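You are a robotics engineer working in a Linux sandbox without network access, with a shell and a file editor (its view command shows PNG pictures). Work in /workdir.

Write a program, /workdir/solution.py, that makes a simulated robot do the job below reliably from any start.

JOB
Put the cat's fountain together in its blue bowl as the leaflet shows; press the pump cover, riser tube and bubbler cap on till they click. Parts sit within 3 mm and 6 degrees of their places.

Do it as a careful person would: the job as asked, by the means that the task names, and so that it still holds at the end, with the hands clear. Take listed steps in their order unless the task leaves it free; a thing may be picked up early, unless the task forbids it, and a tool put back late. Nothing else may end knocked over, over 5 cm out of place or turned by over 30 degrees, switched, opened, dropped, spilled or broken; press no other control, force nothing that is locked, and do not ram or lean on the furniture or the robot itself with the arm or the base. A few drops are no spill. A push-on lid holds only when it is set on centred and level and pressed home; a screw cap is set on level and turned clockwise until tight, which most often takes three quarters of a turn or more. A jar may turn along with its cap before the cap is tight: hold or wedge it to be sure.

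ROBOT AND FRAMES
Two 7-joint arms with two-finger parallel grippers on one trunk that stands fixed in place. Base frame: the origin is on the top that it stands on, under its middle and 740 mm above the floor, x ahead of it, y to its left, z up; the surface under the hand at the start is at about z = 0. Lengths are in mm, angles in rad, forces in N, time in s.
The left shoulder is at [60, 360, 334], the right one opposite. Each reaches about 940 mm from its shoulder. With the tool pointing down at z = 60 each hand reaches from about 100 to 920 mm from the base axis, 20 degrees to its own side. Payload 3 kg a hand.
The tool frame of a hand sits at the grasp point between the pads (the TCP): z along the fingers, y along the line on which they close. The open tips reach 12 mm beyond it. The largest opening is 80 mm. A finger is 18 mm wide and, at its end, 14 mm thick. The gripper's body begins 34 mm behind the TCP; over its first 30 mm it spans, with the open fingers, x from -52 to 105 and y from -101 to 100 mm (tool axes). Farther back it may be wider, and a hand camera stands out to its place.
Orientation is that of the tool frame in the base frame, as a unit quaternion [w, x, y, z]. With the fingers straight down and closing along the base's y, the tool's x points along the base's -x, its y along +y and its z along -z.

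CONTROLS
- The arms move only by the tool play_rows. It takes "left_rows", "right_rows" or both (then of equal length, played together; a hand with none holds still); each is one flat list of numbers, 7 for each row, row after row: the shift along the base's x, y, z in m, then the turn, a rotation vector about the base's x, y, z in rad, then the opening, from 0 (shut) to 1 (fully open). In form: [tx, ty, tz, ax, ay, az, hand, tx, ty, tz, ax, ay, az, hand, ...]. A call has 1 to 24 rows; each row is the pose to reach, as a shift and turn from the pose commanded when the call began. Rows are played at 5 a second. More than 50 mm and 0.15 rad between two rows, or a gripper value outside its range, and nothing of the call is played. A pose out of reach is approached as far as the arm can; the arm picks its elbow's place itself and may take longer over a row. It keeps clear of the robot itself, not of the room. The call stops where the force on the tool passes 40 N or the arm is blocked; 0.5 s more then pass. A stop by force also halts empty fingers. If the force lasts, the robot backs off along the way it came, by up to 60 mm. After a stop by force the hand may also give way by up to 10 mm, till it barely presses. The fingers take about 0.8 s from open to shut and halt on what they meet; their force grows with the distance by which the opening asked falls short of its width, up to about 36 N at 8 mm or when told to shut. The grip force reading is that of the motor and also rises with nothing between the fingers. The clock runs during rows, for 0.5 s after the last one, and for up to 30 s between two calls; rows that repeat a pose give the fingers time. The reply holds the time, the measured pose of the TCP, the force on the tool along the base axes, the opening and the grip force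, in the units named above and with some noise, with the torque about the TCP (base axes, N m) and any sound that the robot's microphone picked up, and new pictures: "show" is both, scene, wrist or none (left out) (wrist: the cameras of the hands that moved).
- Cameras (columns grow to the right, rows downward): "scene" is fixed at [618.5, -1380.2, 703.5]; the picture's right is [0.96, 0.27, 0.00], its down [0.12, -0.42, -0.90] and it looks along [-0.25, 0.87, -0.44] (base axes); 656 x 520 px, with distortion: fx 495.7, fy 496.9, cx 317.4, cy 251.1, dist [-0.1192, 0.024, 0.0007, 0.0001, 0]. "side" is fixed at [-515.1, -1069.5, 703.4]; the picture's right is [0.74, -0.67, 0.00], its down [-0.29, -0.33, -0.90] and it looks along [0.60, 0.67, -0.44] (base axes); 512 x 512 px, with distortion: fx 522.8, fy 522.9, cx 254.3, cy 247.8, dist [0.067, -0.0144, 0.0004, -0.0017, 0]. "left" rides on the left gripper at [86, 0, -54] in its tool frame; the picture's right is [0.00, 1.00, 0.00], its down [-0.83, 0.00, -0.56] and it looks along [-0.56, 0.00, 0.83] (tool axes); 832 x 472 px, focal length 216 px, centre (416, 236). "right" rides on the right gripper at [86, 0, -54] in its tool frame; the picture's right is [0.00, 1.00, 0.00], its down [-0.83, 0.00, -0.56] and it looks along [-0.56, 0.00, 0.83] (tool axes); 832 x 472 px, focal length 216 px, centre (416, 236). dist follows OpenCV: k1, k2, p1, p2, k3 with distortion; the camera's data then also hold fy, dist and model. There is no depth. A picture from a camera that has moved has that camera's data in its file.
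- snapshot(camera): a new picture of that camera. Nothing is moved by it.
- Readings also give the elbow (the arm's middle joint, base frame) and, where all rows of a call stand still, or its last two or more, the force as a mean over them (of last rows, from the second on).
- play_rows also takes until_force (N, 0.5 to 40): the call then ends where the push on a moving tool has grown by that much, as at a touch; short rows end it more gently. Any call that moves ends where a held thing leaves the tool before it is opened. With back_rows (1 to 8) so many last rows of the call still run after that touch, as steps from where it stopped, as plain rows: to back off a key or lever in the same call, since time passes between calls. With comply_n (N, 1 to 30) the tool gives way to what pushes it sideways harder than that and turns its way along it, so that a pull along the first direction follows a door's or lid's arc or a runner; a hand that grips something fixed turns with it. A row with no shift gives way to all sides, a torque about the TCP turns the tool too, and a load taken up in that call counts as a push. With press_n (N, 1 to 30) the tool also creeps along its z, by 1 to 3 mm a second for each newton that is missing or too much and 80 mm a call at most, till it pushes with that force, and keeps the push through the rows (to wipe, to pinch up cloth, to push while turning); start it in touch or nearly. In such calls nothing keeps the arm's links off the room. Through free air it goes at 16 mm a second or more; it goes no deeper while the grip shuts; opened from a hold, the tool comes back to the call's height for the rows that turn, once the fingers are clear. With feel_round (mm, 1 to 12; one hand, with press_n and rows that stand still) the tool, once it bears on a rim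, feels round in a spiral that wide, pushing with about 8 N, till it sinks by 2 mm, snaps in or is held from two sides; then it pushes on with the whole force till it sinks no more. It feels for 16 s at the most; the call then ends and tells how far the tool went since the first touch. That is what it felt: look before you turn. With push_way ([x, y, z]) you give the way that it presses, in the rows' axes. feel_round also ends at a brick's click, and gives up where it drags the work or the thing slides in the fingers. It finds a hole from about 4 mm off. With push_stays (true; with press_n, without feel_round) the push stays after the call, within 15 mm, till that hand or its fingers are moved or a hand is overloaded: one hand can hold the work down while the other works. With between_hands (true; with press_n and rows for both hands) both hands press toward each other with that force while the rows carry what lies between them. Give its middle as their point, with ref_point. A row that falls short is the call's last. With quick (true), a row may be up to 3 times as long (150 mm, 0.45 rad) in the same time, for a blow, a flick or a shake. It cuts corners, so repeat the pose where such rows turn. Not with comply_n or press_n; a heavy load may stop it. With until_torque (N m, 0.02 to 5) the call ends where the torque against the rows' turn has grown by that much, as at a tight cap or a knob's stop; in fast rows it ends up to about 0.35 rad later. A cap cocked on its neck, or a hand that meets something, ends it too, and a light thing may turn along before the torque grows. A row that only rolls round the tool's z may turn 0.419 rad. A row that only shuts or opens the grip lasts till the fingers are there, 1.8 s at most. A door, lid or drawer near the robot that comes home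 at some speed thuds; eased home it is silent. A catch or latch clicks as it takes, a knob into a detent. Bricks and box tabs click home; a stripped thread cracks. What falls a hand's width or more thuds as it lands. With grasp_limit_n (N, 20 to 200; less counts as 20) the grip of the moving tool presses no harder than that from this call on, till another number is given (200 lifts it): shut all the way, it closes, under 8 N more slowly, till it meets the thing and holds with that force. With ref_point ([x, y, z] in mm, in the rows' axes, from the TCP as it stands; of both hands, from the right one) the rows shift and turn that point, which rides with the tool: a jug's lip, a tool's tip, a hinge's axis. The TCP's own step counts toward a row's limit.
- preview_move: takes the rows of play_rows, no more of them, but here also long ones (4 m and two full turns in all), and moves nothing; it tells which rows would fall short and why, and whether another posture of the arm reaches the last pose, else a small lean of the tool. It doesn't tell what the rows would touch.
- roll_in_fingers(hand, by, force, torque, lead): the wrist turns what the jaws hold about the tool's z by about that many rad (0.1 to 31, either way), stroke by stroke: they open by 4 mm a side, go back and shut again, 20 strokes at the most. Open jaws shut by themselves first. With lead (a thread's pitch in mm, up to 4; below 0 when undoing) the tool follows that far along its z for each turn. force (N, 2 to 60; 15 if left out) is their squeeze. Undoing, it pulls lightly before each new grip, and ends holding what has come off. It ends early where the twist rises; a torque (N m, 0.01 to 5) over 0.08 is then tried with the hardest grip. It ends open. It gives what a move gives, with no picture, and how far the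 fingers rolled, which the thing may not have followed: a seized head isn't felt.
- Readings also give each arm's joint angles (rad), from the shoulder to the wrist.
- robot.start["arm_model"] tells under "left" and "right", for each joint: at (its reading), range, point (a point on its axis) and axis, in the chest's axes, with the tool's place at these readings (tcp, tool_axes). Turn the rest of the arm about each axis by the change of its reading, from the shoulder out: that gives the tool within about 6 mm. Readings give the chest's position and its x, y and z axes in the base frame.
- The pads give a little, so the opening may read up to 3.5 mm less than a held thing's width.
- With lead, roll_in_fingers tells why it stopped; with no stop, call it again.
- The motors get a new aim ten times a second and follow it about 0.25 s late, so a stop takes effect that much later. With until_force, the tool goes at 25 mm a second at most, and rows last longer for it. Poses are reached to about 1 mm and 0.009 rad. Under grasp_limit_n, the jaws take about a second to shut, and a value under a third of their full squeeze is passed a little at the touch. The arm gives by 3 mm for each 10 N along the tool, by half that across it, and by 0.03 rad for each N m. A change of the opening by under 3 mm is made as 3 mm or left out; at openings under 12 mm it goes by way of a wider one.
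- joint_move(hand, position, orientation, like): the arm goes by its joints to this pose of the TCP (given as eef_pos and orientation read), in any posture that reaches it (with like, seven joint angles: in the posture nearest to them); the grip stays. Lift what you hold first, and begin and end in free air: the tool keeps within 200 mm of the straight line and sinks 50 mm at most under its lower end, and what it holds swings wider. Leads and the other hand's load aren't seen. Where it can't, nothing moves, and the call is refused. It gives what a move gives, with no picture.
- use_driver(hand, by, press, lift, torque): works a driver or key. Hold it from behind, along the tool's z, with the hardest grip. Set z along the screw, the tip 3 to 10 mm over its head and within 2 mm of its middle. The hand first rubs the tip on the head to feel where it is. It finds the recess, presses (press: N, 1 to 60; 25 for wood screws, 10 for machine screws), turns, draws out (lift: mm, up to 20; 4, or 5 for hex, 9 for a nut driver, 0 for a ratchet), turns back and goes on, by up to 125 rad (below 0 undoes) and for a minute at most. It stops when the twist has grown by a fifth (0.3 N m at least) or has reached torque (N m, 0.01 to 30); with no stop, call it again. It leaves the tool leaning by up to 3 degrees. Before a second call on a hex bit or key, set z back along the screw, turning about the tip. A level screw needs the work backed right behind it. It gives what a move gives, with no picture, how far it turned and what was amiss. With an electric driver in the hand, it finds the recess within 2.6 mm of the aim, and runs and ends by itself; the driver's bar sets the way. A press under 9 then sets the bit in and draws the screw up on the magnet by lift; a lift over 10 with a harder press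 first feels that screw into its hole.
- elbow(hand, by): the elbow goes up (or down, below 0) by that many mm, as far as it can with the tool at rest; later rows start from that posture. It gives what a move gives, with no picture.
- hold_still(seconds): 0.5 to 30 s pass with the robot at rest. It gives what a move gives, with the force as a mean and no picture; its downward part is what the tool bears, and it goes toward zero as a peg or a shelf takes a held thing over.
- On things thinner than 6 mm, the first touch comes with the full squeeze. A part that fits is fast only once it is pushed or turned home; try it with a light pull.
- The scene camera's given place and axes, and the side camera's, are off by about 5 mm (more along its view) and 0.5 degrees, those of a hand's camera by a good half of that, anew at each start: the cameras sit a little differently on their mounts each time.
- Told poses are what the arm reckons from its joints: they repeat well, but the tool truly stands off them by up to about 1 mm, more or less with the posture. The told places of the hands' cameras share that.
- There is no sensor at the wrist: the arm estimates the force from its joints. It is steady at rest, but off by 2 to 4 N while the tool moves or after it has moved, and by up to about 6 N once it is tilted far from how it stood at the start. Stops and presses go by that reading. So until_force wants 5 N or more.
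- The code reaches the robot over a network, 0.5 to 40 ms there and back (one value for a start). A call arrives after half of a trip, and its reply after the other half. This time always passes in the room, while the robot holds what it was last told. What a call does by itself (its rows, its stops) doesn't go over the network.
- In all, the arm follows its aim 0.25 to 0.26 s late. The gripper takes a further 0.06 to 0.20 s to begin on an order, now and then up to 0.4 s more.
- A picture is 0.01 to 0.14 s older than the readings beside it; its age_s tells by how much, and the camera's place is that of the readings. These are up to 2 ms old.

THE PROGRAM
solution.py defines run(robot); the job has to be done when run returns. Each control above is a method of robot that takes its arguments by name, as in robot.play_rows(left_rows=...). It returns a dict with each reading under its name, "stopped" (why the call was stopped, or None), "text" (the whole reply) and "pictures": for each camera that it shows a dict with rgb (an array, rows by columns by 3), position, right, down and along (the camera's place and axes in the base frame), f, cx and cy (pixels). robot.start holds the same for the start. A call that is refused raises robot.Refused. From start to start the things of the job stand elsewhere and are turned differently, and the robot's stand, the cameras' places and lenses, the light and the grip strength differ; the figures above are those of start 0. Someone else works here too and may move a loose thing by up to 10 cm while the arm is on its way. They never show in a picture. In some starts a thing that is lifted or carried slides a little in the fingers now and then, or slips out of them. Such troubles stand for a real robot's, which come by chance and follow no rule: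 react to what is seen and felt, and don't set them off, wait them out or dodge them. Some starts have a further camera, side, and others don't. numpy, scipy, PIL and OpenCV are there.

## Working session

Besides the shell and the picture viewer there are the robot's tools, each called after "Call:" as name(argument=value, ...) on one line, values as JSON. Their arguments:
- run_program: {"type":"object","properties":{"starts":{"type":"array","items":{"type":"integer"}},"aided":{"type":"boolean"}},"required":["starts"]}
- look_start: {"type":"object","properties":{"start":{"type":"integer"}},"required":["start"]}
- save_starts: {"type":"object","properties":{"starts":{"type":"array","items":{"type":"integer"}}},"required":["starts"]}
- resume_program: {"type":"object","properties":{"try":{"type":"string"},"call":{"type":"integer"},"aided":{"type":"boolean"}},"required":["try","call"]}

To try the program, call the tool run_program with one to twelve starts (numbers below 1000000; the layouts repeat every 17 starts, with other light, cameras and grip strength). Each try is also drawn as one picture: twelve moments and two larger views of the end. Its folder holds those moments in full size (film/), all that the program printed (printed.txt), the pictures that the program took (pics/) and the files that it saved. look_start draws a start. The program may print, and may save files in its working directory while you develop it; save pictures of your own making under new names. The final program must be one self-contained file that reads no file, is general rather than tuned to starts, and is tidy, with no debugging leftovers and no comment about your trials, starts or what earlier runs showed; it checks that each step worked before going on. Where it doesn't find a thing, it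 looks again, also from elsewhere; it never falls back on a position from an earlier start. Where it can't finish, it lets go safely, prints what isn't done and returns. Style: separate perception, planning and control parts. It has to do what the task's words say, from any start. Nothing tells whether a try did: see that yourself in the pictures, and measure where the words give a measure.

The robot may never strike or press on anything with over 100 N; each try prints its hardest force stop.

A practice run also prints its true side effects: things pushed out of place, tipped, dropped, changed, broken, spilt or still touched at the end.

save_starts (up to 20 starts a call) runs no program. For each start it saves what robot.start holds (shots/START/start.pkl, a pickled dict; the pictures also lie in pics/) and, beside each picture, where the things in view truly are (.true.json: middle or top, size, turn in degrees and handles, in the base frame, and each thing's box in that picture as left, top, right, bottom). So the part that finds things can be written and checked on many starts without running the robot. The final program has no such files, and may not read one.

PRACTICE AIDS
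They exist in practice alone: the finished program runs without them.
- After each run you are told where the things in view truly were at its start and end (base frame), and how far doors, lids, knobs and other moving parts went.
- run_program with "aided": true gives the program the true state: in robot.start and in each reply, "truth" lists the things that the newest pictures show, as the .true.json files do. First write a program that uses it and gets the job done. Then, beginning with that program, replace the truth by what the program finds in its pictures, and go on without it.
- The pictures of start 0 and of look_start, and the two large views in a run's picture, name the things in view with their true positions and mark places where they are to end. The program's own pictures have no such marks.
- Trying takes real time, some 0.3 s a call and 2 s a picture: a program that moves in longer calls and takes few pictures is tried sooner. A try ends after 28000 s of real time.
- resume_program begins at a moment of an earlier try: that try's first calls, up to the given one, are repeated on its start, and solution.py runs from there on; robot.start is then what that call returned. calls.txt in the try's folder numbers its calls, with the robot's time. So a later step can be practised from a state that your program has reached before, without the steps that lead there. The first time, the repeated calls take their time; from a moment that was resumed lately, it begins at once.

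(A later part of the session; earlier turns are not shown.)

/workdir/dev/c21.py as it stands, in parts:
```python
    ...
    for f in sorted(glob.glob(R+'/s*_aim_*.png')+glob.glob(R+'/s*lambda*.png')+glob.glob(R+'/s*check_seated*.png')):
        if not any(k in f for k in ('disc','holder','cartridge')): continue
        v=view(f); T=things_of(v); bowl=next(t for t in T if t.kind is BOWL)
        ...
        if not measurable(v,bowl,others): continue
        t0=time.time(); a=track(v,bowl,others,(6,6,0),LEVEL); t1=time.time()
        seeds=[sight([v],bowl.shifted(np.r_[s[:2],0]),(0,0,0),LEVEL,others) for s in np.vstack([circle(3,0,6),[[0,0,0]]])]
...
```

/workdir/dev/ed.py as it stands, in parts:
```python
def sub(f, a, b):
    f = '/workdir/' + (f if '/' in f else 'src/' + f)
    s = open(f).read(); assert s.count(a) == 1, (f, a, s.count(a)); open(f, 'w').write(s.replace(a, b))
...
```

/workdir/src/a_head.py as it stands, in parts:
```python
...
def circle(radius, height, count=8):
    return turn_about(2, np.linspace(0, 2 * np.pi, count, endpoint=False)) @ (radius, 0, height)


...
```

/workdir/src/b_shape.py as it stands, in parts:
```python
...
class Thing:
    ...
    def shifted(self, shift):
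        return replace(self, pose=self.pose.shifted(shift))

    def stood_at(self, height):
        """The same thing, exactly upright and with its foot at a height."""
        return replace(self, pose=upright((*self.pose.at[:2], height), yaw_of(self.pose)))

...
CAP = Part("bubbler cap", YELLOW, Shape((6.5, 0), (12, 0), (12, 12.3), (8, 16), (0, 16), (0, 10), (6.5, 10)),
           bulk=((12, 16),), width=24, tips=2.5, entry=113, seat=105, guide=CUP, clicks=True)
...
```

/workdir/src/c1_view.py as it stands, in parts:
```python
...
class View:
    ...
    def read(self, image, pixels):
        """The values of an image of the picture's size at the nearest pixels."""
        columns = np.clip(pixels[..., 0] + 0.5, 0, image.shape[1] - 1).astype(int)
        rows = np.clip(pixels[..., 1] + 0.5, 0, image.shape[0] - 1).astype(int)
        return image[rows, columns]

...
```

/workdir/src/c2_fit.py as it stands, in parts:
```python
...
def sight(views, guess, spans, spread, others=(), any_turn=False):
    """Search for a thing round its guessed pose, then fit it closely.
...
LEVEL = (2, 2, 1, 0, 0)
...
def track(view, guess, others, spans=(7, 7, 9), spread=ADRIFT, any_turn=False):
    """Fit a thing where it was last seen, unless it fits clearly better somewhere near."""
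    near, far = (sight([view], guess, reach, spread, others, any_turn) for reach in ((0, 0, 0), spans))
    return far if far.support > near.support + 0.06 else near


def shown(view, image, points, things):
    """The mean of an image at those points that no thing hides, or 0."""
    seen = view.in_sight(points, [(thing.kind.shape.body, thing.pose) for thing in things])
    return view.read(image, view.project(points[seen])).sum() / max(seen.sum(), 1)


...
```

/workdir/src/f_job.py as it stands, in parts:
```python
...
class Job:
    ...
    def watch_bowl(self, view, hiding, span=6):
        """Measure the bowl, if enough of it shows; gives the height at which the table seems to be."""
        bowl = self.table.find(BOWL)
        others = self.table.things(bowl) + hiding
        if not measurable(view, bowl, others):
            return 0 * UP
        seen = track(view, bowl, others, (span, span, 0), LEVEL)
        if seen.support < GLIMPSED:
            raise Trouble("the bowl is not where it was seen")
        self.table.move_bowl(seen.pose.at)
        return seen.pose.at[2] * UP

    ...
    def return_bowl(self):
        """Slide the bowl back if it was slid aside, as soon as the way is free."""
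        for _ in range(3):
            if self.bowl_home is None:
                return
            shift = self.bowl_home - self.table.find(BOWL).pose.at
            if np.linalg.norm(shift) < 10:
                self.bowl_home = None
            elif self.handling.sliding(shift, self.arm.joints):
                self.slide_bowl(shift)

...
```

```bash
cd /workdir && cp /tmp/solution_050.py solution.py; sed -n '/^class Part/,$p' src/b_shape.py; for r in runs/0{26,38,39,48,50}_start*; do grep -a 'watch_held cap' $r/log.txt | head -2 | tail -1 | sed "s|^|$r|" | cut -c1-100 | tr '\n' ' '; grep -a 'heard' $r/log.txt | tail -1 | sed -E 's/.*t [0-9.]+ (\[[^]]*\]).* F (\[[^]]*\]) w ([0-9.]+ [0-9.]+).*/\1 \2 \3/' | tr '\n' ' '; grep -ac 'cap: it does not sit' $r/printed.txt; done
```

```text
class Part(Kind):
    """A part of the fountain: how it is held, and where it ends in the bowl."""
    width: float          # between the pads
    tips: float           # height of the fingers' lowest point over its foot
    entry: float          # height of its foot over the table where the fit begins
    seat: float           # height of its foot over the table when it is home
    guide: Kind           # the fitted thing that shows where it goes
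    leans: tuple = (0,)   # of the tool, in degrees, in the order of choice
    rests: tuple = (0, 90, 180)  # the tilts at which it can come to rest, in degrees
    face: tuple = None    # the colour of its ends, where that is another
    clicks: bool = False
    soft: bool = False

    @property
    def opening(self):
        return self.width + 12

    @property
    def rise(self):
        """How far above its grip the fingers are well clear of it."""
        return max(22.0, self.shape.height - self.tips + 12)

    @property
    def tipping_angle(self):
        radii, heights = self.shape.body.corners.T
        return np.arctan2(radii[heights == 0].max(), self.shape.height / 2)

    def grip(self, lean):
        """The pose of the tool in the part's frame, for a lean in degrees."""
        lean = np.radians(lean)
        reach = FINGER_TIP * np.cos(lean) + FINGER_HALF_WIDTH * abs(np.sin(lean))
        return Pose((self.tips + reach) * UP, tool_axes(0.0, lean))

    def side_grip(self, lean, share, depth):
        """A grip from any side, for a lean in rad: some share up the part's wall, with its axis beyond the TCP."""
        radii, heights = self.shape.body.corners.T
        wall, axes = heights[np.abs(radii - self.width / 2) < 0.6], tool_axes(0.0, lean)
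        return Pose((wall.min() + share * np.ptp(wall)) * UP - depth * axes[:, 2], axes)

    def slight_grip(self, lean, reach):
        """A high, leaning grip in which the fingers reach only so far past the part's axis."""
        lean = np.radians(lean)
        sine, cosine = abs(np.sin(lean)), np.cos(lean)
        back = FINGER_TIP * sine + FINGER_HALF_WIDTH * cosine - reach
        lowest = self.tips + 3 - max(2 * FINGER_HALF_WIDTH * cosine - reach, 0) * sine / cosine
        return Pose(np.array([-back * np.sign(lean), 0, lowest + FINGER_TIP * cosine + FINGER_HALF_WIDTH * sine]),
                    tool_axes(0.0, lean))


@dataclass(frozen=True, eq=False)
class Thing:
    """A thing at a pose; support is the share of its edges that the pictures bore out."""
    kind: Kind
    pose: Pose
    support: float = 1.0

    @property
    def middle(self):
        return self.pose.to_outer(self.kind.shape.height / 2 * UP)

    @property
    def tilt(self):
        return np.arccos(np.clip(self.pose.axes[2, 2], -1, 1))

    @property
    def askew(self):
        return self.tilt > 0.04

    @property
    def fallen(self):
        return self.tilt > 0.5

    @property
    def stands_well(self):
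        """Whether it can be taken for its seat as it is; the pads square a hard part up, but not a soft one."""
        return not (self.askew if self.kind.soft else self.fallen)

    @property
    def spot(self):
        """The place under its middle on which it rests."""
        return self.middle - self.kind.middle_height(self.tilt) * UP

    def shifted(self, shift):
        return replace(self, pose=self.pose.shifted(shift))

    def stood_at(self, height):
        """The same thing, exactly upright and with its foot at a height."""
        return replace(self, pose=upright((*self.pose.at[:2], height), yaw_of(self.pose)))

    def overlaps(self, other):
        return apart(self.middle, other.middle) < self.kind.shape.radius + other.kind.shape.radius - 6


BOWL = Kind("bowl", BLUE,
            Shape((0, 0), (86, 0), (92, 10), (92, 57.6), (90.4, 60), (88.4, 60), (86.8, 58.8), (86.8, 36.2),
                  (77.8, 36.2), (77.8, 6.2), (19.5, 6.2), (19.5, 12.2), (17.3, 12.2), (16.4, 11), (16.4, 6.2),
                  (0, 6.2)),
            bulk=((92, 60),))
IN_BOWL = Pose(60 * UP, tool_axes(0.0))
TO_WALL = 77.0
STAND = Kind("impeller stand", WHITE, Shape((0, 0), (19, 0), (19, 4), (9, 4), (9, 11), (6.3, 11), (6.3, 4), (0, 4)),
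             bulk=((19, 4), (9, 11)))
IN_STAND = upright((0, 0, 4))
WELL_AT = upright((55, 0, 0))
WELL_HOLES = Holes(2.7, [(0, 0, 3), *circle(12, 3, 6)])
RIB = Block((34, -1.2, 3), (85.5, 1.2, 6))
VANE = Block((2.6, -0.6, 18.2), (9.5, 0.6, 26.8))

MOTOR = Part("pump motor", BLACK,
             Shape((0, 0), (15, 0), (16, 1), (16, 18), (12.6, 18), (12.6, 21), (11.5, 22), (6.6, 22), (5.5, 20.8),
                   (5.5, 5.5), (0, 5.5)),
             bulk=((16, 22),), width=32, tips=11, entry=12, seat=6, guide=BOWL)
IMPELLER = Part("impeller", WHITE,
                Compound(Shape((0, 0), (5, 0), (5, 16.6), (9.3, 16.6), (9.3, 18.2), (2.7, 18.2), (2.7, 26.8),
                               (0, 26.8)), 6, [(VANE, upright((0, 0, 0)))]),
                bulk=((9.5, 27),), width=19, tips=18.5, entry=28, seat=11.5, guide=MOTOR,
                leans=(0, 10, 15), rests=(0, 75, 90, 180))
COVER = Part("pump cover", GREY,
             Shape((13, 0), (16, 0), (16, 18), (15, 19), (6, 19), (6, 28), (5, 29), (3.9, 29), (3.9, 17), (13, 17)),
             bulk=((16, 19), (6, 29)), width=32, tips=5, entry=28, seat=24, guide=MOTOR,
             rests=(0, 90, 135, 180), clicks=True)
FOAM = Part("foam sleeve", BLACK, ring(20, 27.5, 0, 26),
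            bulk=((27.5, 26),), width=55, tips=13, entry=12, seat=6, guide=BOWL,
            leans=(0, -10), rests=(0, 90), soft=True)
RISER = Part("riser tube", WHITE,
             Shape((6, 0), (9, 0), (9, 62), (6.3, 62.4), (6.3, 69), (5.3, 70), (3.7, 70), (3.7, 10)),
             bulk=((9, 70),), width=18, tips=33, entry=53, seat=43, guide=COVER, clicks=True)
HOLDER = Part("filter holder", WHITE,
              Compound(Shape((17.4, 0), (86.5, 0), (86.5, 3), (21.1, 3), (21.1, 22), (17.4, 22)), 2,
                       [(ring(20.6, 24, 3, 9.5), WELL_AT), (WELL_HOLES, WELL_AT),
                        (RIB, upright((0, 0, 0), np.pi / 3)), (RIB, upright((0, 0, 0), -np.pi / 3))]),
              bulk=((86.5, 10), (21, 22)), width=42, tips=11.5, entry=60, seat=36, guide=BOWL,
              leans=(-47, -52), rests=(0,))
CARTRIDGE = Part("charcoal cartridge", GREEN, Shape((0, 0), (19, 0), (20, 1), (20, 14.6), (17.3, 16), (0, 16)),
                 bulk=((20, 16),), width=40, tips=8.8, entry=46, seat=39, guide=HOLDER,
                 leans=(15, 10, 20, 0), rests=(0, 90), face=WHITE)
DISC = Part("drinking disc", STEEL,
            Shape((9.4, 0), (17, 0), (17, 3), (84, 3), (81, 6), (14, 6), (14, 22), (9.4, 22)),
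            bulk=((84, 6), (14, 22)), width=28, tips=8, entry=105, seat=54, guide=RISER,
            leans=(-47, -52), rests=(0,))
CUP = Part("spout cup", PINK, Shape((9.4, 0), (14.4, 0), (27, 17.3), (27, 28), (12, 22.6), (12, 28), (9.4, 28)),
           bulk=((27, 28),), width=54, tips=12, entry=105, seat=76, guide=DISC,
           leans=(0, -10, 10), rests=(0, 54, 90, 180))
CAP = Part("bubbler cap", YELLOW, Shape((6.5, 0), (12, 0), (12, 12.3), (8, 16), (0, 16), (0, 10), (6.5, 10)),
           bulk=((12, 16),), width=24, tips=2.5, entry=113, seat=105, guide=CUP, clicks=True)
STEPS = [MOTOR, IMPELLER, COVER, FOAM, RISER, HOLDER, CARTRIDGE, CARTRIDGE, DISC, CUP, CAP]
runs/026_start200   # watch_held cap in grip [ 0.99 -0.48 -0.04] [0.27 0.14] s0.81 0.81 [315.9, -345.7, 117.8] [-1.9, 0.3, 17.8] 22.6 44.0 0
runs/026_start201   # watch_held cap in grip [-0.01 -0.01 -0.3 ] [-0.43  0.55] s0.85 0.85 [310.8, -350.3, 118.5] [-1.6, 0.3, 8.1] 22.6 39.5 0
runs/026_start202   # watch_held cap in grip [ 0.81 -0.02 -0.59] [-0.69 -0.16] s0.82 0.82 [330.6, -345.0, 119.1] [-0.7, 0.9, 24.8] 22.8 36.8 0
runs/026_start203   # watch_held cap in grip [ 0.09 -0.33  0.4 ] [0.2  0.32] s0.77 0.78 [310.8, -348.0, 117.3] [0.1, 1.1, 17.3] 23.2 28.1 0
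runs/026_start204   # watch_held cap in grip [1.52 0.18 0.14] [-0.15 -0.24] s0.82 0.81 [296.9, -345.2, 116.9] [0.2, -0.4, 29.4] 22.8 30.0 0
runs/026_start205   # watch_held cap in grip [-0.12  0.26  0.08] [-0.46 -0.38] s0.76 0.76 [314.4, -348.6, 118.2] [-1.1, 0.3, 13.6] 23.0 28.8 0
runs/026_start206   # watch_held cap in grip [-0.55  0.5  -0.23] [-0.48 -0.12] s0.72 0.72 [315.5, -395.5, 119.3] [-1.2, -0.6, 0.3] 23.0 40.9 0
runs/026_start207   # watch_held cap in grip [ 0.35  0.8  -0.19] [-0.51 -0.69] s0.69 0.68 [284.9, -350.4, 117.9] [-2.9, 0.4, 14.5] 23.2 39.3 0
runs/026_start208   # watch_held cap in grip [ 0.76 -0.84 -0.2 ] [-0.09  0.23] s0.81 0.81 [310.9, -349.6, 117.9] [-0.9, -0.1, 17.2] 23.1 35.5 0
runs/026_start209   # watch_held cap in grip [ 0.21  0.48 -0.77] [-0.18  0.16] s0.79 0.79 [309.7, -349.8, 118.7] [-1.1, -2.7, 17.0] 23.1 29.0 0
runs/026_start210   # watch_held cap in grip [-0.54 -0.95  0.05] [0.07 0.05] s0.75 0.75 [311.2, -348.1, 118.3] [0.0, 1.6, 17.4] 23.0 43.4 0
runs/026_start211   # watch_held cap in grip [-1.43 -0.15 -0.12] [ 0.32 -0.01] s0.77 0.78 [308.6, -350.3, 118.1] [-0.9, -0.2, 17.1] 23.1 27.2 0
runs/038_start403   # watch_held cap in grip [-0.4   0.28 -0.13] [-0.48  0.5 ] s0.82 0.82 [312.9, -342.5, 117.9] [-2.3, -0.3, 16.6] 23.2 24.0 0
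runs/038_start404   # watch_held cap in grip [-1.13  0.75 -0.15] [-0.36 -0.44] s0.75 0.75 [313.7, -349.0, 118.0] [0.1, 0.6, 17.3] 23.0 30.6 0
runs/038_start405   # watch_held cap in grip [ 0.78 -1.15  0.2 ] [-0.11  0.57] s0.86 0.86 [312.6, -348.9, 117.8] [-1.6, 0.4, 16.9] 22.9 24.6 0
runs/038_start406   # watch_held cap in grip [ 0.65 -0.74  0.67] [-0.07  0.33] s0.92 0.92 [333.8, -344.1, 117.7] [-1.6, 1.3, 16.3] 23.1 31.0 0
runs/038_start407   # watch_held cap in grip [0.71 0.46 0.2 ] [0.31 0.08] s0.83 0.83 [324.5, -360.6, 118.1] [1.0, 0.8, 15.7] 22.9 23.3 0
runs/038_start408   # watch_held cap in grip [ 0.33 -0.66  0.28] [-0.67 -0.18] s0.87 0.86 [296.2, -346.1, 117.1] [-2.5, 1.5, 22.9] 23.3 22.9 0
runs/038_start409   # watch_held cap in grip [-0.04  0.43  0.39] [0.42 0.27] s0.65 0.38 [308.7, -350.1, 117.8] [-1.7, 1.0, 9.7] 23.0 35.7 0
runs/038_start410   # watch_held cap in grip [0.08 0.2  0.06] [0.22 0.15] s0.81 0.81 [312.6, -393.8, 117.0] [-0.5, 1.3, 15.8] 23.2 28.9 0
runs/038_start411   # watch_held cap in grip [ 0.49 -1.17  0.91] [-0.4   0.59] s0.70 0.71 [333.0, -362.9, 117.1] [0.9, 2.1, 17.4] 22.8 38.1 0
runs/038_start412   # watch_held cap in grip [-1.1   0.71 -0.42] [-0.65 -0.48] s0.80 0.82 [311.2, -350.2, 117.9] [-0.5, 1.5, 23.8] 22.8 30.4 0
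runs/038_start413   # watch_held cap in grip [ 0.21 -0.09  0.31] [-0.59  0.2 ] s0.86 0.86 [309.5, -349.2, 117.8] [0.0, 0.4, 19.4] 23.1 32.0 0
runs/038_start414   # watch_held cap in grip [-1.41 -0.08  0.11] [-0.28 -0.2 ] s0.84 0.85 [310.9, -350.1, 117.9] [-1.3, 0.1, 22.1] 23.2 31.9 0
runs/039_start415   # watch_held cap in grip [0.65 0.53 0.24] [-0.01 -0.01] s0.86 0.84 [311.6, -349.4, 117.7] [-4.1, -3.0, 18.4] 23.2 33.8 0
runs/039_start416   # watch_held cap in grip [ 0.54 -0.38 -0.16] [-0.48  0.54] s0.82 0.82 [311.7, -450.1, 118.4] [-3.1, 0.2, 17.0] 22.9 38.5 0
runs/039_start417   # watch_held cap in grip [ 0.09  0.75 -0.4 ] [ 0.04 -0.03] s0.87 0.87 [311.6, -349.5, 117.9] [-3.3, -1.1, 24.9] 22.8 31.1 0
runs/039_start418   # watch_held cap in grip [ 0.43  0.1  -0.14] [-0.24 -0.43] s0.77 0.77 [357.2, -348.5, 118.3] [-2.9, -0.5, 15.9] 22.9 32.0 0
runs/039_start419   # watch_held cap in grip [ 0.01 -0.19 -0.69] [-0.31  0.58] s0.82 0.82 [336.0, -393.9, 118.6] [-2.5, -0.5, 18.7] 22.9 27.8 0
runs/039_start420   # watch_held cap in grip [ 0.08 -0.17 -0.48] [-0.02  0.46] s0.77 0.77 [313.3, -342.0, 119.1] [-1.9, -0.9, 0.9] 22.8 36.1 0
runs/039_start421   # watch_held cap in grip [-0.55  0.4   0.14] [-0.13  0.67] s0.73 0.73 [313.9, -348.2, 118.2] [-1.0, -0.5, 18.2] 23.0 31.5 0
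[346.2, -457.4, 126.0] [-1.0, -1.0, 0.3] 48.8 0.1 0
runs/039_start424   # watch_held cap in grip [ 0.16  0.28 -0.29] [-0.08  0.02] s0.80 0.80 [315.3, -357.3, 118.4] [-0.6, -1.0, 22.1] 22.9 28.7 0
runs/039_start425   # watch_held cap in grip [ 0.65  0.48 -1.52] [-0.27 -0.38] s0.83 0.83 [296.0, -345.2, 119.4] [-0.9, -1.3, 17.1] 22.6 44.3 0
runs/039_start426   # watch_held cap in grip [ 0.04 -0.15 -0.02] [-0.76  0.35] s0.75 0.75 [319.5, -350.0, 117.2] [-1.1, 0.8, 22.2] 23.0 31.4 0
runs/048_start427   # watch_held cap in grip [-0.97  0.72 -0.8 ] [ 0.19 -0.23] s0.79 0.80 [315.7, -393.3, 116.3] [-0.9, 0.1, 21.7] 23.1 28.4 0
runs/048_start428   # watch_held cap in grip [ 0.81 -0.07  0.72] [-1.    0.37] s0.70 0.71 [289.9, -351.9, 117.6] [-1.0, -0.2, 18.5] 23.2 39.5 0
runs/048_start430   # watch_held cap in grip [-0.74  0.55  0.08] [-0.36 -0.37] s0.91 0.91 [377.0, -372.4, 118.3] [-2.1, -1.0, 15.3] 23.2 27.0 0
runs/048_start431   # watch_held cap in grip [ 0.45  0.27 -0.86] [-0.4  -0.17] s0.85 0.85 [311.9, -348.7, 117.0] [0.6, -2.5, 22.5] 23.3 26.0 0
runs/048_start432   # watch_held cap in grip [ 0.85 -0.7  -0.97] [-0.04  0.32] s0.76 0.76 [313.2, -349.0, 119.1] [-2.6, 2.2, 17.0] 23.1 28.8 0
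runs/048_start433   # watch_held cap in grip [ 1.04  0.06 -0.36] [-0.47  0.17] s0.87 0.87 [311.7, -450.2, 118.8] [1.8, -1.0, 16.9] 22.9 40.0 0
runs/048_start434   # watch_held cap in grip [ 0.67 -0.34 -0.09] [-0.55 -0.2 ] s0.77 0.77 [311.1, -349.1, 118.0] [0.5, 0.1, 17.9] 22.7 33.0 0
runs/048_start435   # watch_held cap in grip [-0.5   0.65  0.91] [0.18 0.11] s0.85 0.84 [357.2, -349.1, 116.9] [-1.9, -1.2, 22.9] 23.1 23.3 0
runs/048_start436   # watch_held cap in grip [ 0.77 -0.93  0.09] [-0.87  0.26] s0.83 0.83 [335.0, -394.7, 117.7] [-0.1, 1.9, 21.2] 23.3 28.9 0
runs/048_start437   # watch_held cap in grip [-0.16 -0.94 -0.84] [-0.18  0.31] s0.88 0.89 [372.8, -351.7, 119.4] [-1.2, 1.8, 23.8] 22.9 24.1 1
runs/048_start438   # watch_held cap in grip [ 0.17 -0.58  0.82] [-0.42  0.67] s0.77 0.78 [315.8, -346.7, 116.9] [-0.4, -0.4, 20.7] 23.1 41.3 0
runs/050_start440   # watch_held cap in grip [ 0.97 -0.2  -0.34] [0.05 0.3 ] s0.73 0.73 [332.4, -344.9, 118.4] [-0.2, -0.4, 16.0] 22.9 38.0 0
runs/050_start441   # watch_held cap in grip [-1.64  0.23  0.72] [-0.41 -0.09] s0.75 0.75 [316.2, -350.9, 117.2] [-2.5, -0.4, 18.0] 23.0 33.1 0
runs/050_start442   # watch_held cap in grip [ 0.44  0.42 -0.26] [-0.15  0.08] s0.86 0.86 [295.7, -345.3, 118.4] [1.5, -1.3, 17.3] 22.8 35.3 0
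runs/050_start443   # watch_held cap in grip [-1.13  0.34 -1.5 ] [-0.33  0.12] s0.83 0.82 [312.0, -349.8, 119.7] [-2.9, -0.5, 15.8] 22.8 26.5 1
runs/050_start444   # watch_held cap in grip [0.33 0.16 1.41] [ 0.27 -0.2 ] s0.75 0.75 [319.7, -393.6, 117.0] [-2.2, -0.4, 19.2] 22.9 41.2 0
runs/050_start445   # watch_held cap in grip [ 0.19  0.08 -1.23] [ 0.09 -0.09] s0.86 0.86 [294.5, -354.0, 119.5] [1.2, -0.1, 17.0] 22.7 41.4 0
runs/050_start446   # watch_held cap in grip [ 1.44 -0.38  0.55] [0.07 0.3 ] s0.76 0.76 [308.7, -350.6, 117.7] [-2.3, 2.3, 18.0] 23.1 41.2 0
runs/050_start447   # watch_held cap in grip [ 0.96 -0.78 -1.08] [-0.22  0.26] s0.78 0.78 [310.7, -348.9, 119.3] [-0.1, 1.0, 18.4] 22.9 34.2 0
runs/050_start448   # watch_held cap in grip [ 1.2  -0.38 -0.16] [-0.26 -0.15] s0.70 0.70 [314.1, -348.2, 118.2] [-1.1, -2.5, 16.3] 23.0 39.9 0
runs/050_start449   # watch_held cap in grip [ 0.62 -0.38 -1.18] [-0.14  0.04] s0.78 0.77 [311.9, -350.0, 119.4] [-0.7, 0.8, 22.6] 22.3 43.1 1
runs/050_start450   # watch_held cap in grip [ 0.78 -0.28 -0.92] [-0.52  0.13] s0.74 0.74 [312.2, -449.7, 118.0] [-0.2, -1.4, 16.4] 23.2 28.3 0
```

```bash
cd /workdir && for r in 048_start427 048_start431 026_start204 038_start408 048_start435; do echo == $r; awk '/fitting ===== cap/{f=1} f' runs/$r/log.txt | grep -av 'route' | grep -a -A9 -m1 'aim_cap' | tail -n +4 | sed -E 's/q \[[^]]*\]//' | cut -c1-170 | grep -av snapshot; awk '/fitting ===== cap/{f=1} f' runs/$r/log.txt | grep -a press_n | sed -E 's/q \[[^]]*\]//' | cut -c1-170; done
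```

```text
== 048_start427
259 play_rows r t 385.8 [313.5, -394.2, 134.3]  F [-0.8, 1.2, 0.5] w 23.1 27.8 {'until_force': 10}  
   # watch_held cap in grip [-0.97  0.72 -0.8 ] [ 0.19 -0.23] s0.79 0.80
   # aim [ 315.6 -393.4  104.5] | bowl [ 315.7 -394.    -0.5] tilt0.0 s0.79; bowl [ 315.7 -394.    -0.5] tilt0.0 s0.79; cup [ 315.6 -393.4   75.5] tilt0.0 s0.79
261 play_rows r t 386.9 [314.9, -393.8, 130.2]  F [-0.8, 0.6, 0.7] w 23.1 27.9   
262 play_rows r t 389.5 [315.3, -393.8, 120.3]  F [-1.3, 0.7, 2.8] w 23.1 28.1 {'until_force': 15} stopped in row 9 (right hand): the force on the tool changed by as much
263 play_rows r t 391.6 [315.7, -393.8, 119.4]  F [-1.2, -0.2, 16.4] w 23.1 28.0 {'press_n': 17, 'push_way': [0, 0, -1]}  
263 play_rows r t 391.6 [315.7, -393.8, 119.4]  F [-1.2, -0.2, 16.4] w 23.1 28.0 {'press_n': 17, 'push_way': [0, 0, -1]}  
264 play_rows r t 393.8 [315.7, -393.3, 116.3]  F [-0.9, 0.1, 21.7] w 23.1 28.4 {'press_n': 23, 'push_way': [0, 0, -1]}  ['heard: snap']
== 048_start431
264 play_rows r t 370.5 [310.8, -349.6, 135.7]  F [0.9, -1.5, 3.3] w 23.2 26.3 {'until_force': 10}  
   # watch_held cap in grip [ 0.45  0.27 -0.86] [-0.4  -0.17] s0.85 0.85
   # aim [ 310.4 -349.7  104.9] | bowl [ 310.5 -349.5   -0.1] tilt0.0 s0.78; bowl [ 310.5 -349.5   -0.1] tilt0.0 s0.78; cup [ 310.4 -349.7   75.9] tilt0.0 s0.80
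266 play_rows r t 371.5 [309.2, -349.4, 129.8]  F [-0.5, -2.1, 2.8] w 23.2 26.1   
267 play_rows r t 373.8 [310.9, -348.8, 119.9]  F [-0.3, -1.6, 10.3] w 23.2 25.9 {'until_force': 15}  
268 play_rows r t 375.9 [311.3, -348.9, 119.8]  F [1.0, -1.7, 14.4] w 23.2 26.0 {'press_n': 17, 'push_way': [0, 0, -1]}  
268 play_rows r t 375.9 [311.3, -348.9, 119.8]  F [1.0, -1.7, 14.4] w 23.2 26.0 {'press_n': 17, 'push_way': [0, 0, -1]}  
269 play_rows r t 378.0 [311.9, -348.7, 117.0]  F [0.6, -2.5, 22.5] w 23.3 26.0 {'press_n': 23, 'push_way': [0, 0, -1]}  ['heard: snap']
== 026_start204
262 play_rows r t 388.3 [295.9, -345.3, 134.1]  F [-1.0, 0.9, 1.1] w 22.8 30.2 {'until_force': 10}  
   # watch_held cap in grip [1.52 0.18 0.14] [-0.15 -0.24] s0.82 0.81
   # aim [ 294.6 -345.8  104.7] | bowl [ 293.9 -346.3   -0.3] tilt0.0 s0.75; bowl [ 293.9 -346.3   -0.3] tilt0.0 s0.75; cup [ 294.6 -345.8   75.6] tilt0.0 s0.75
264 play_rows r t 389.3 [296.2, -345.4, 129.0]  F [0.4, 0.3, 0.6] w 22.8 30.0   
265 play_rows r t 391.6 [296.1, -345.0, 119.1]  F [0.6, -0.3, 11.7] w 22.8 30.3 {'until_force': 15}  
266 play_rows r t 393.8 [296.3, -345.0, 118.8]  F [0.9, -0.5, 16.3] w 22.8 30.3 {'press_n': 17, 'push_way': [0, 0, -1]}  
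266 play_rows r t 393.8 [296.3, -345.0, 118.8]  F [0.9, -0.5, 16.3] w 22.8 30.3 {'press_n': 17, 'push_way': [0, 0, -1]}  
267 play_rows r t 395.9 [296.3, -345.1, 118.1]  F [0.7, -0.5, 22.8] w 22.8 30.0 {'press_n': 23, 'push_way': [0, 0, -1]}  
268 play_rows r t 398.0 [296.9, -345.2, 116.9]  F [0.2, -0.4, 29.4] w 22.8 30.0 {'press_n': 30, 'push_way': [0, 0, -1]}  ['heard: snap']
== 038_start408
264 play_rows r t 403.1 [295.1, -347.0, 134.6]  F [0.1, 2.3, 1.6] w 23.3 23.0 {'until_force': 10}  
   # watch_held cap in grip [ 0.33 -0.66  0.28] [-0.67 -0.18] s0.87 0.86
   # aim [ 294.8 -345.8  105.5] | bowl [ 294.8 -345.8    0.5] tilt0.0 s0.81; bowl [ 294.8 -345.8    0.5] tilt0.0 s0.81; cup [ 294.8 -345.8   76.4] tilt0.0 s0.77
266 play_rows r t 404.2 [294.5, -345.8, 130.5]  F [1.5, 0.5, -0.2] w 23.3 22.6   
267 play_rows r t 406.6 [295.7, -345.9, 119.3]  F [-0.9, 1.4, 8.9] w 23.3 22.9 {'until_force': 15}  
268 play_rows r t 408.7 [296.1, -346.4, 119.0]  F [-1.5, 2.2, 17.2] w 23.3 23.2 {'press_n': 17, 'push_way': [0, 0, -1]}  
268 play_rows r t 408.7 [296.1, -346.4, 119.0]  F [-1.5, 2.2, 17.2] w 23.3 23.2 {'press_n': 17, 'push_way': [0, 0, -1]}  
269 play_rows r t 410.8 [296.2, -346.1, 117.1]  F [-2.5, 1.5, 22.9] w 23.3 22.9 {'press_n': 23, 'push_way': [0, 0, -1]}  ['heard: snap']
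== 048_start435
268 play_rows r t 390.1 [355.6, -348.7, 134.6]  F [0.3, -0.4, 0.1] w 23.1 23.7 {'until_force': 10}  
   # watch_held cap in grip [-0.5   0.65  0.91] [0.18 0.11] s0.85 0.84
   # aim [ 355.8 -348.1  105. ] | bowl [ 356.  -347.4    0. ] tilt0.0 s0.76; bowl [ 356.  -347.4    0. ] tilt0.0 s0.76; cup [ 355.8 -348.1   76. ] tilt0.0 s0.78
270 play_rows r t 391.1 [356.0, -348.8, 128.2]  F [-0.5, 0.6, 0.3] w 23.1 23.4   
271 play_rows r t 393.4 [355.9, -349.1, 118.6]  F [-1.7, -0.4, 5.9] w 23.1 23.1 {'until_force': 15}  
272 play_rows r t 395.5 [356.8, -348.9, 118.4]  F [-1.8, 0.7, 16.8] w 23.1 23.2 {'press_n': 17, 'push_way': [0, 0, -1]}  
272 play_rows r t 395.5 [356.8, -348.9, 118.4]  F [-1.8, 0.7, 16.8] w 23.1 23.2 {'press_n': 17, 'push_way': [0, 0, -1]}  
273 play_rows r t 397.6 [357.2, -349.1, 116.9]  F [-1.9, -1.2, 22.9] w 23.1 23.3 {'press_n': 23, 'push_way': [0, 0, -1]}  ['heard: snap']
```

```bash
cd /workdir && cat > /tmp/e.py <<'EOF'
exec(open('dev/ed.py').read())
sub('src/b_shape.py','width=24, tips=2.5, entry=113','width=24, tips=2, entry=113')
sub('src/c2_fit.py','''def shown(view, image, points, things):''','''def track_bowl(view, bowl, others, span):
    """Fit the bowl; the edges of its rim lie side by side and look alike, so try the neighbouring ones too."""
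    seen = track(view, bowl, others, (span, span, 0), LEVEL)
    beside = (sight([view], seen.stood_at(0.0).shifted(step), (0, 0, 0), LEVEL, others) for step in circle(3, 0, 6))
    rival = max(beside, key=lambda fit: fit.support)
    return rival if rival.support > seen.support + 0.06 else seen


def shown(view, image, points, things):''')
sub('src/f_job.py','seen = track(view, bowl, others, (span, span, 0), LEVEL)','seen = track_bowl(view, bowl, others, span)')
sub('src/f_job.py','if np.linalg.norm(shift) < 10:','if np.linalg.norm(shift) < 20:')
EOF
python3 /tmp/e.py
sed -i 's/^exec(open(.\/workdir\/dev\/core.py.).read())$/&/; s/a=track(v,bowl,others,(6,6,0),LEVEL); t1=time.time()/a=track(v,bowl,others,(6,6,0),LEVEL); t1=time.time()/' dev/c21.py
sed -e 's/^        seeds=.*$/        seeds=[track_bowl(v,bowl,others,6)]/' -e "s/if not any(k in f for k in ('disc','holder','cartridge')): continue/pass/" dev/c21.py > dev/c22.py
(timeout 560 python3 dev/c22.py runs/050_start44[0-4] runs/048_start43* > /tmp/a.txt 2>&1 &) ; timeout 560 python3 dev/c22.py runs/050_start44[5-9] runs/050_start450 runs/039_start42* > /tmp/b.txt 2>&1; sleep 8; cat /tmp/a.txt /tmp/b.txt | grep -v done
```

```text
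050_start444/s262_aim_disc cur [ 311.7 -395.     0.1] 0.42 best [ 314.  -394.4    0.9] 0.50 0.1 0.3 s
050_start444/s310_aim_disc cur [ 311.7 -394.8    0. ] 0.39 best [ 313.9 -394.3    0.9] 0.51 0.1 0.3 s
050_start444/s319_<lambda>_disc cur [ 314.8 -387.7   -0.6] 0.51 best [ 316.4 -384.8   -1.1] 0.58 0.1 0.4 s
050_start444/s342_aim_disc cur [ 311.3 -394.6    0.2] 0.37 best [ 314.2 -394.5    1.1] 0.53 0.1 0.3 s
048_start430/s190_aim_holder cur [ 374.8 -368.9    0.3] 0.42 best [ 374.2 -369.    -1.1] 0.61 0.1 0.4 s
048_start431/s195_aim_disc cur [ 311.1 -347.5    0.6] 0.43 best [ 311.5 -350.1    0.5] 0.54 0.1 0.3 s
050_start449/s262_aim_disc cur [ 308.  -350.3   -1.3] 0.49 best [ 309.6 -350.2    0.6] 0.59 0.1 0.3 s
039_start424/s314_aim_disc cur [ 315.2 -358.7    0.2] 0.42 best [ 316.6 -357.6   -0.2] 0.61 0.1 0.3 s
039_start426/s315_aim_disc cur [ 318.7 -351.8    0.2] 0.43 best [ 320.  -350.5   -0.1] 0.63 0.1 0.4 s
```

```bash
cd /workdir && cat src/a_head.py; sed -n '1,/^class Part/p' src/b_shape.py; cat src/c3_survey.py
```

```text
"""Assemble the cat fountain in its bowl, in the order of the leaflet.

The right arm does the work and sees with its hand camera.  The file has five parts:
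the catalogue of parts, perception, planning, control, and the job that ties them together.
Lengths are in mm, angles in rad and forces in N, in the base frame unless said otherwise.
"""
import re
from collections import Counter
from contextlib import suppress
from dataclasses import dataclass, field, replace
from functools import cached_property
from itertools import islice, product

import cv2
import numpy as np
from scipy.ndimage import gaussian_filter, maximum_filter, minimum_filter
from scipy.optimize import least_squares
from scipy.sparse.csgraph import dijkstra
from scipy.spatial.transform import Rotation

UP = np.array([0.0, 0.0, 1.0])


class Trouble(Exception):
    """A step did not go as it should."""


def turn_about(axis, angle):
    """Rotation matrices about x, y or z (axis 0, 1, 2) for an angle or an array of angles."""
    angle = np.asarray(angle, float)
    i, j = (axis + 1) % 3, (axis + 2) % 3
    matrix = np.zeros(angle.shape + (3, 3))
    matrix[..., axis, axis] = 1.0
    matrix[..., i, i] = matrix[..., j, j] = np.cos(angle)
    matrix[..., j, i] = np.sin(angle)
    matrix[..., i, j] = -np.sin(angle)
    return matrix


def unit(vectors):
    return vectors / np.maximum(np.linalg.norm(vectors, axis=-1, keepdims=True), 1e-9)


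def apart(points, place):
    """Level distance."""
    return np.linalg.norm((points - place)[..., :2], axis=-1)


def circle(radius, height, count=8):
    return turn_about(2, np.linspace(0, 2 * np.pi, count, endpoint=False)) @ (radius, 0, height)


def box_edges(low, high, spacing):
    """Points along the edges of a box."""
    ticks = [np.linspace(a, b, int((b - a) / spacing) + 2) for a, b in zip(low, high)]
    points = np.stack(np.meshgrid(*ticks), -1).reshape(-1, 3)
    on_face = np.isclose(points, low) | np.isclose(points, high)
    return points[on_face.sum(1) >= 2]


@dataclass(frozen=True, eq=False)
class Pose:
    """A frame: its origin, and its axes as the columns of a matrix."""
    at: np.ndarray
    axes: np.ndarray = field(default_factory=lambda: np.eye(3))

    def to_outer(self, points):
        return np.asarray(points, float) @ self.axes.T + self.at

    def to_inner(self, points):
        return (np.asarray(points, float) - self.at) @ self.axes

    def carrying(self, inner):
        """The outer pose of a frame that is given in this one."""
        return Pose(self.to_outer(inner.at), self.axes @ inner.axes)

    def inverse(self):
        return Pose(-self.at @ self.axes, self.axes.T)

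    def shifted(self, shift):
        return Pose(self.at + shift, self.axes)

    def moved(self, shift, turn):
        """Shifted, and turned about its own origin by a rotation vector, in outer axes."""
        return Pose(self.at + shift, Rotation.from_rotvec(turn).as_matrix() @ self.axes)

    def step_to(self, other):
        """The shift and the rotation vector that lead to another pose."""
        return other.at - self.at, Rotation.from_matrix(other.axes @ self.axes.T).as_rotvec()

    def line_to(self, other, spacing):
        """Poses along the straight way to another pose, without this one."""
        shift, turn = self.step_to(other)
        count = int(max(np.linalg.norm(shift) / spacing, np.linalg.norm(turn) / 0.12)) + 1
        return [self.moved(shift * k / count, turn * k / count) for k in range(1, count + 1)]


def tool_axes(heading, lean=0.0, roll=0.0):
    """Axes of a tool that points down, with its camera looking along the heading.

    A positive lean swings the fingers towards the heading and lowers the camera;
    the roll then raises one end of the gripper's body.
    """
    return turn_about(2, heading) @ turn_about(1, np.pi - lean) @ turn_about(0, roll)


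def heading_of(axes):
    """The heading of a tool, as tool_axes takes it."""
    return np.arctan2(-axes[0, 1], axes[1, 1])


def yaw_of(pose):
    """The heading of an upright frame."""
    return np.arctan2(pose.axes[1, 0], pose.axes[0, 0])


def upright(at, heading=0.0):
    return Pose(np.array(at, float), turn_about(2, heading))


# ======================================================================================
# The parts
# ======================================================================================

FULL_OPENING = 80.0
FINGER_TIP = 11.0
FINGER_HALF_WIDTH = 9.0
CAMERA_AT = np.array([86.0, 0.0, -54.0])
CAMERA_ALONG = np.array([-0.56, 0.0, 0.83])
FINGER_BOXES = [((-9, 0, -6), (9, 14, FINGER_TIP)), ((-9, 8, -14), (9, 20, -6)), ((-10, 11, -36), (10, 26, -14))]


class Shape:
    """A solid of revolution, given by the (radius, height) corners of its section."""
    CELL = 0.25
    period = 0.0

    def __init__(self, *corners):
        self.body = self
        self.corners = np.array(corners, float)
        self.radius, self.height = self.corners.max(axis=0)
        cells = np.round(self.corners / self.CELL).astype(np.int32) + (0, 1)
        section = cv2.fillPoly(np.zeros(cells.max(axis=0)[::-1] + 2, np.uint8), [cells], 1)
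        self.section = cv2.erode(section, np.ones((3, 3))) > 0

    def contains(self, points):
        rows, columns = self.section.shape
        out = np.hypot(points[..., 0], points[..., 1]) / self.CELL + 0.5
        up = points[..., 2] / self.CELL + 1.5
        return self.section[np.clip(up, 0, rows - 1).astype(int), np.minimum(out, columns - 1).astype(int)]

    def edges(self, eye, spacing):
        """Points on the creases and on the contour as seen from the eye, and their tangents."""
        points, tangents = [], []
        for (r, z), (next_r, next_z) in zip(self.corners, np.roll(self.corners, -1, axis=0)):
            if r == 0:
                continue
            angles = np.linspace(0, 2 * np.pi, int(np.clip(6.3 * r / spacing, 8, 120)), endpoint=False)
            points.append(turn_about(2, angles) @ (r, 0, z))
            tangents.append(turn_about(2, angles)[:, :, 1])
            count = int(abs(next_z - z) / spacing)
            if count == 0:
                continue
            side = np.array([next_r - r, 0, next_z - z])
            cosine = (r + (eye[2] - z) * side[0] / side[2]) / max(np.hypot(*eye[:2]), 1e-6)
            if abs(cosine) < 1:
                line = (r, 0, z) + side * (np.arange(count)[:, None] + 0.5) / count
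                for turn in turn_about(2, np.arctan2(eye[1], eye[0]) + np.arccos(cosine) * np.array([1, -1])):
                    points.append(line @ turn.T)
                    tangents.append(np.tile(turn @ unit(side), (count, 1)))
        return np.vstack(points), np.vstack(tangents)


class Block:
    """A box between two corners."""

    def __init__(self, low, high):
        self.low, self.high = np.array(low, float), np.array(high, float)

    def contains(self, points):
        return ((points > self.low + 0.2) & (points < self.high - 0.2)).all(-1)

    def edges(self, eye, spacing):
        points = box_edges(self.low, self.high, spacing)
        along = ~(np.isclose(points, self.low) | np.isclose(points, self.high))
        return points[along.any(1)], along[along.any(1)].astype(float)


class Holes:
    """Small round holes in a level face."""

    def __init__(self, radius, centres):
        self.radius, self.centres = radius, np.array(centres, float)

    def contains(self, points):
        return np.zeros(points.shape[:-1], bool)

    def edges(self, eye, spacing):
        turns = turn_about(2, np.linspace(0, 2 * np.pi, int(np.clip(9 * self.radius / spacing, 4, 12)), endpoint=False))
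        points = self.centres[:, None] + turns @ (self.radius, 0, 0)
        return points.reshape(-1, 3), np.tile(turns[:, :, 1], (len(self.centres), 1))


class Compound:
    """A round body with features that repeat about its axis."""

    def __init__(self, body, repeats, features):
        self.body, self.radius, self.height = body, body.radius, body.height
        self.period = 2 * np.pi / repeats
        self.members = [(body, upright((0, 0, 0)))] + [
            (shape, upright((0, 0, 0), self.period * k).carrying(pose))
            for shape, pose in features for k in range(repeats)]

    def contains(self, points):
        return np.any([shape.contains(pose.to_inner(points)) for shape, pose in self.members], axis=0)

    def edges(self, eye, spacing):
        found = [(pose, *shape.edges(pose.to_inner(eye), spacing)) for shape, pose in self.members]
        return (np.vstack([pose.to_outer(points) for pose, points, _ in found]),
                np.vstack([tangents @ pose.axes.T for pose, _, tangents in found]))


class Squashed:
    """A round shape that is narrowed to a width along its y."""
    period = 0.0

    def __init__(self, shape, width):
        self.body, self.shape, self.radius, self.height = self, shape, shape.radius, shape.height
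        self.scale = np.array([1, min(width / 2 / shape.radius, 1), 1])

    def contains(self, points):
        return self.shape.contains(points / self.scale)

    def edges(self, eye, spacing):
        points, tangents = self.shape.edges(eye / self.scale, spacing)
        return points * self.scale, unit(tangents * self.scale)


def ring(inner, outer, bottom, top):
    return Shape((inner, bottom), (outer, bottom), (outer, top), (inner, top))


# Colours, against the white of the gripper: the middle and the spread of
# log(red / green), log(blue / green) and log(brightness).
WOOD = (0.31, -0.28, -0.9), (0.11, 0.13, 0.9)
BLUE = (-0.38, 0.20, -0.9), (0.15, 0.10, 0.7)
BLACK = (0.02, -0.02, -1.7), (0.09, 0.09, 0.45)
GREY = (0.01, 0.00, -0.75), (0.07, 0.07, 0.45)
WHITE = (0.03, -0.05, -0.3), (0.07, 0.08, 0.45)
STEEL = (0.03, -0.05, -0.5), (0.07, 0.08, 0.8)
GREEN = (-0.60, -0.08, -0.8), (0.25, 0.10, 0.6)
PINK = (0.47, 0.16, -0.5), (0.16, 0.09, 0.7)
YELLOW = (0.14, -1.00, -0.5), (0.10, 0.30, 0.5)


@dataclass(frozen=True, eq=False)
class Kind:
    """What a thing looks like; bulk lists the (radius, top) of the cylinders that cover it."""
    name: str
    colour: tuple
    shape: Shape
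    bulk: tuple

    @property
    def wide(self):
        return self.shape.radius > 60

    @property
    def size(self):
        """How far it reaches from its middle, whichever way it lies."""
        return max(self.shape.radius, self.shape.height / 2)

    @cached_property
    def core(self):
        """Points spread through its material."""
        points = np.random.default_rng(0).uniform((-1, -1, 0), 1, (1500, 3))
        points *= (self.shape.radius, self.shape.radius, self.shape.height)
        return points[self.shape.body.contains(points)]

    def centred(self, middle, heading, tilt):
        """Its pose with its middle at a point and its top tilted towards a heading."""
        axes = turn_about(2, heading) @ turn_about(1, tilt)
        return Pose(middle - self.shape.height / 2 * axes[:, 2], axes)

    def middle_height(self, tilt):
        """How high its middle is above its lowest point."""
        radii, heights = self.shape.body.corners.T
        return ((self.shape.height / 2 - heights) * np.cos(tilt) + radii * abs(np.sin(tilt))).max()

    def resting(self, spot, heading, tilt):
        """Its pose when it rests on a spot."""
        return self.centred(spot + self.middle_height(tilt) * UP, heading, tilt)


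@dataclass(frozen=True, eq=False)
class Part(Kind):


def agreed(fits, within=5):
    """Of the fits to single pictures, the best pair that tells the same place, as one thing."""
    def backing(fit):
        return max((other.support for other in fits
                    if other is not fit and np.linalg.norm(other.middle - fit.middle) < within), default=0.0)

    best = max(fits, key=lambda fit: fit.support + 0.9 * backing(fit))
    return replace(best, support=(best.support + backing(best)) / 2)


def lacking(kinds, things):
    return list((Counter(kinds) - Counter(thing.kind for thing in things)).elements())


class Survey:
    """Finds things on the table in several pictures from above."""
    STEP = 5.0
    FOUND = 0.5
    SURE = 0.7

    def __init__(self, views, foot, leaflet_x=None):
        self.views = views
        eyes = np.array([view.camera.at[:2] for view in views])
        ticks = [np.arange(low, high, self.STEP) for low, high in zip(eyes.min(0) - 240, eyes.max(0) + 260)]
        self.places = np.stack(np.meshgrid(*ticks, [0.0], indexing="ij"), -1)[:, :, 0]
        self.seen = [view.in_sight(self.places.reshape(-1, 3)).reshape(self.places.shape[:2]) for view in views]
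        self.bare = self._map([view.likeness(WOOD) for view in views]) > 0.3
        self.leaflet_x = leaflet_x or self._paper_edge(foot[0] + 200)
        self.room = np.minimum(apart(self.places, foot) - 65, self.leaflet_x - self.places[..., 0])

    def _paper_edge(self, beyond):
        """The x short of which the table is free of the leaflet, which stands across it."""
        paper = ~self.bare & (self._map([view.likeness(WHITE) for view in self.views]) > 0.3)
        long_edge = minimum_filter(paper & (self.places[..., 0] > beyond), (1, int(230 / self.STEP)), mode="constant")
        return self.places[long_edge, 0].min(initial=self.places[-1, 0, 0]) - 2 * self.STEP

    def _map(self, images):
        """For each place on the table, the highest value in the pictures that show it."""
        values = [view.read(image, view.project(self.places)) for view, image in zip(self.views, images)]
        return np.multiply(values, self.seen).max(axis=0)

    def unexplained(self, known):
        """The places where the table is not seen bare, though no known thing hides it."""
        places = self.places[~self.bare]
        for thing in known:
            places = places[apart(places, thing.middle) > thing.kind.shape.radius + thing.kind.shape.height / 2]
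        return places

    def _nearest_views(self, place, known):
        """The three nearest views, those with a free line of sight first."""
        solids = [(other.kind.shape.body, other.pose) for other in known]
        return sorted(self.views, key=lambda view: np.linalg.norm(view.camera.at - place)
                      - 400 * view.in_sight(place + circle(15, 8), solids).mean())[:3]

    def check(self, guess, known, span=3.0):
        """What the nearest pictures make of a thing that is thought to be near a place."""
        return agreed([sight([view], guess, (span, span, 0), (2, 2, 0, 0, 0), known, True)
                       for view in self._nearest_views(guess.pose.at, known)])

    def _peaks(self, kind, known, places, scores):
        """The free places that score highest in the three best views: (score, place), the best first."""
        radius = kind.shape.radius
        scores = np.sort(np.multiply(scores, self.seen), axis=0)
        scores = gaussian_filter(scores[-3:].mean(axis=0), radius / 4 / self.STEP) * (self.room > radius - 5)
        for other in known:
            scores *= apart(places, other.middle) > other.kind.shape.radius + radius - 12
        peaks = (scores == maximum_filter(scores, int(3 + radius / 4))) & (scores > 0.2 * scores.max())
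        return sorted(zip(scores[peaks], places[peaks]), key=lambda peak: -peak[0])[:14]

    def _upright_peaks(self, kind, known):
        """Places that have a kind's colour, with wood or bowl round it."""
        inside = np.vstack([circle(radius - 2.5, share * top, 6) for radius, top in kind.bulk for share in (0.2, 0.8)])
        outside = circle(kind.shape.radius + 14, 0)
        return self._peaks(kind, known, self.places, [
            view.mean_round(view.likeness(kind.colour), self.places, inside)
            * (0.25 + view.mean_round(view.ground, self.places, outside)) for view in self.views])

    def traces(self, kind, known, earlier_views, clutter):
        """Places on the table or on something wide that have a kind's colour, above all if it is new there.

        Where the earlier pictures showed clutter, only what is new counts.
        """
        places, core = self.places.copy(), min(kind.shape.radius, kind.shape.height / 2)
        for other in known:
            if other.kind.wide:
                on_it = apart(places, other.middle) < other.kind.shape.radius - 5
                places[on_it, 2] = np.maximum(places[on_it, 2], other.pose.at[2] + 5)
        inside = np.vstack([circle(0.6 * kind.size, core, 6), circle(0.3 * kind.size, 1.4 * core, 3)])
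        changes = [(view, view.novelty(earlier_views)) for view in self.views]
        images = [np.sqrt(view.likeness(kind.colour)) * (0.05 + change) * (1 - view.ground) for view, change in changes]
        scores = [view.mean_round(image, places, inside) for view, image in zip(self.views, images)]
        small = [other for other in known if not other.kind.wide]
        return [place for _, place in self._peaks(kind, small, places, scores)
                if apart(clutter, place).min(initial=np.inf) > 8
                or max(shown(view, change, place + inside, []) for view, change in changes) > 0.2]

    def find_bowl(self):
        """The bowl or None, as well as a camera that is not yet calibrated tells."""
        for _, place in self._upright_peaks(BOWL, [])[:3]:
            seen = agreed([sight([view], Thing(BOWL, upright(place)), (24, 24, 9), (3, 3, 3, 2, 2))
                           for view in self._nearest_views(place, [])], 14)
            if seen.support > SEEN:
                return Thing(BOWL, upright(seen.pose.at * (1, 1, 0)), seen.support)
        return None

    def _candidates(self, kind, known, wanted):
        """Upright things of a kind that the pictures bear out, each with its merit."""
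        found = []
        for score, place in self._upright_peaks(kind, known):
            thing = self.check(Thing(kind, upright(place)), known, 9 + kind.shape.radius / 3)
            if GLIMPSED < thing.support < self.SURE:
                thing = max(thing, self.check(thing, known), key=lambda fit: fit.support)
            if thing.support > self.FOUND:
                found.append((thing.support + 0.5 * min(score, 0.5), thing))
            if sum(other.support > self.SURE for _, other in found) >= wanted:
                break
        return found

    def inventory(self, kinds, expected, fitted, unsure=None):
        """The loose things of these kinds: those that are still where expected, and upright ones found anew.

        The unsure kind may have fallen, and is not looked for on the table, as these pictures could mistake its way up.
        """
        found = [thing for thing in expected if self.check(thing, fitted).support > self.FOUND]
        missing = lacking(kinds, found)
        found += self.find([kind for kind in missing if kind not in (IMPELLER, unsure)], fitted + found)
        if IMPELLER in missing:
            in_stands = [self.check(Thing(IMPELLER, thing.pose.carrying(IN_STAND)), fitted + [thing], 0)
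                         for thing in found if thing.kind is STAND]
            found += [thing for thing in in_stands if thing.support > self.FOUND]
        return found

    def find(self, kinds, known):
        """As many as can be found of the listed kinds of thing, the large ones first."""
        found, missing = [], list(kinds)
        for wide in (True, False):
            group = [kind for kind in dict.fromkeys(kinds) if kind.wide == wide]
            offers = [offer for kind in group for offer in self._candidates(kind, known + found, kinds.count(kind))]
            for _, thing in sorted(offers, key=lambda offer: -offer[0]):
                if thing.kind in missing and not any(thing.overlaps(other) for other in found):
                    found.append(thing)
                    missing.remove(thing.kind)
        return found
```

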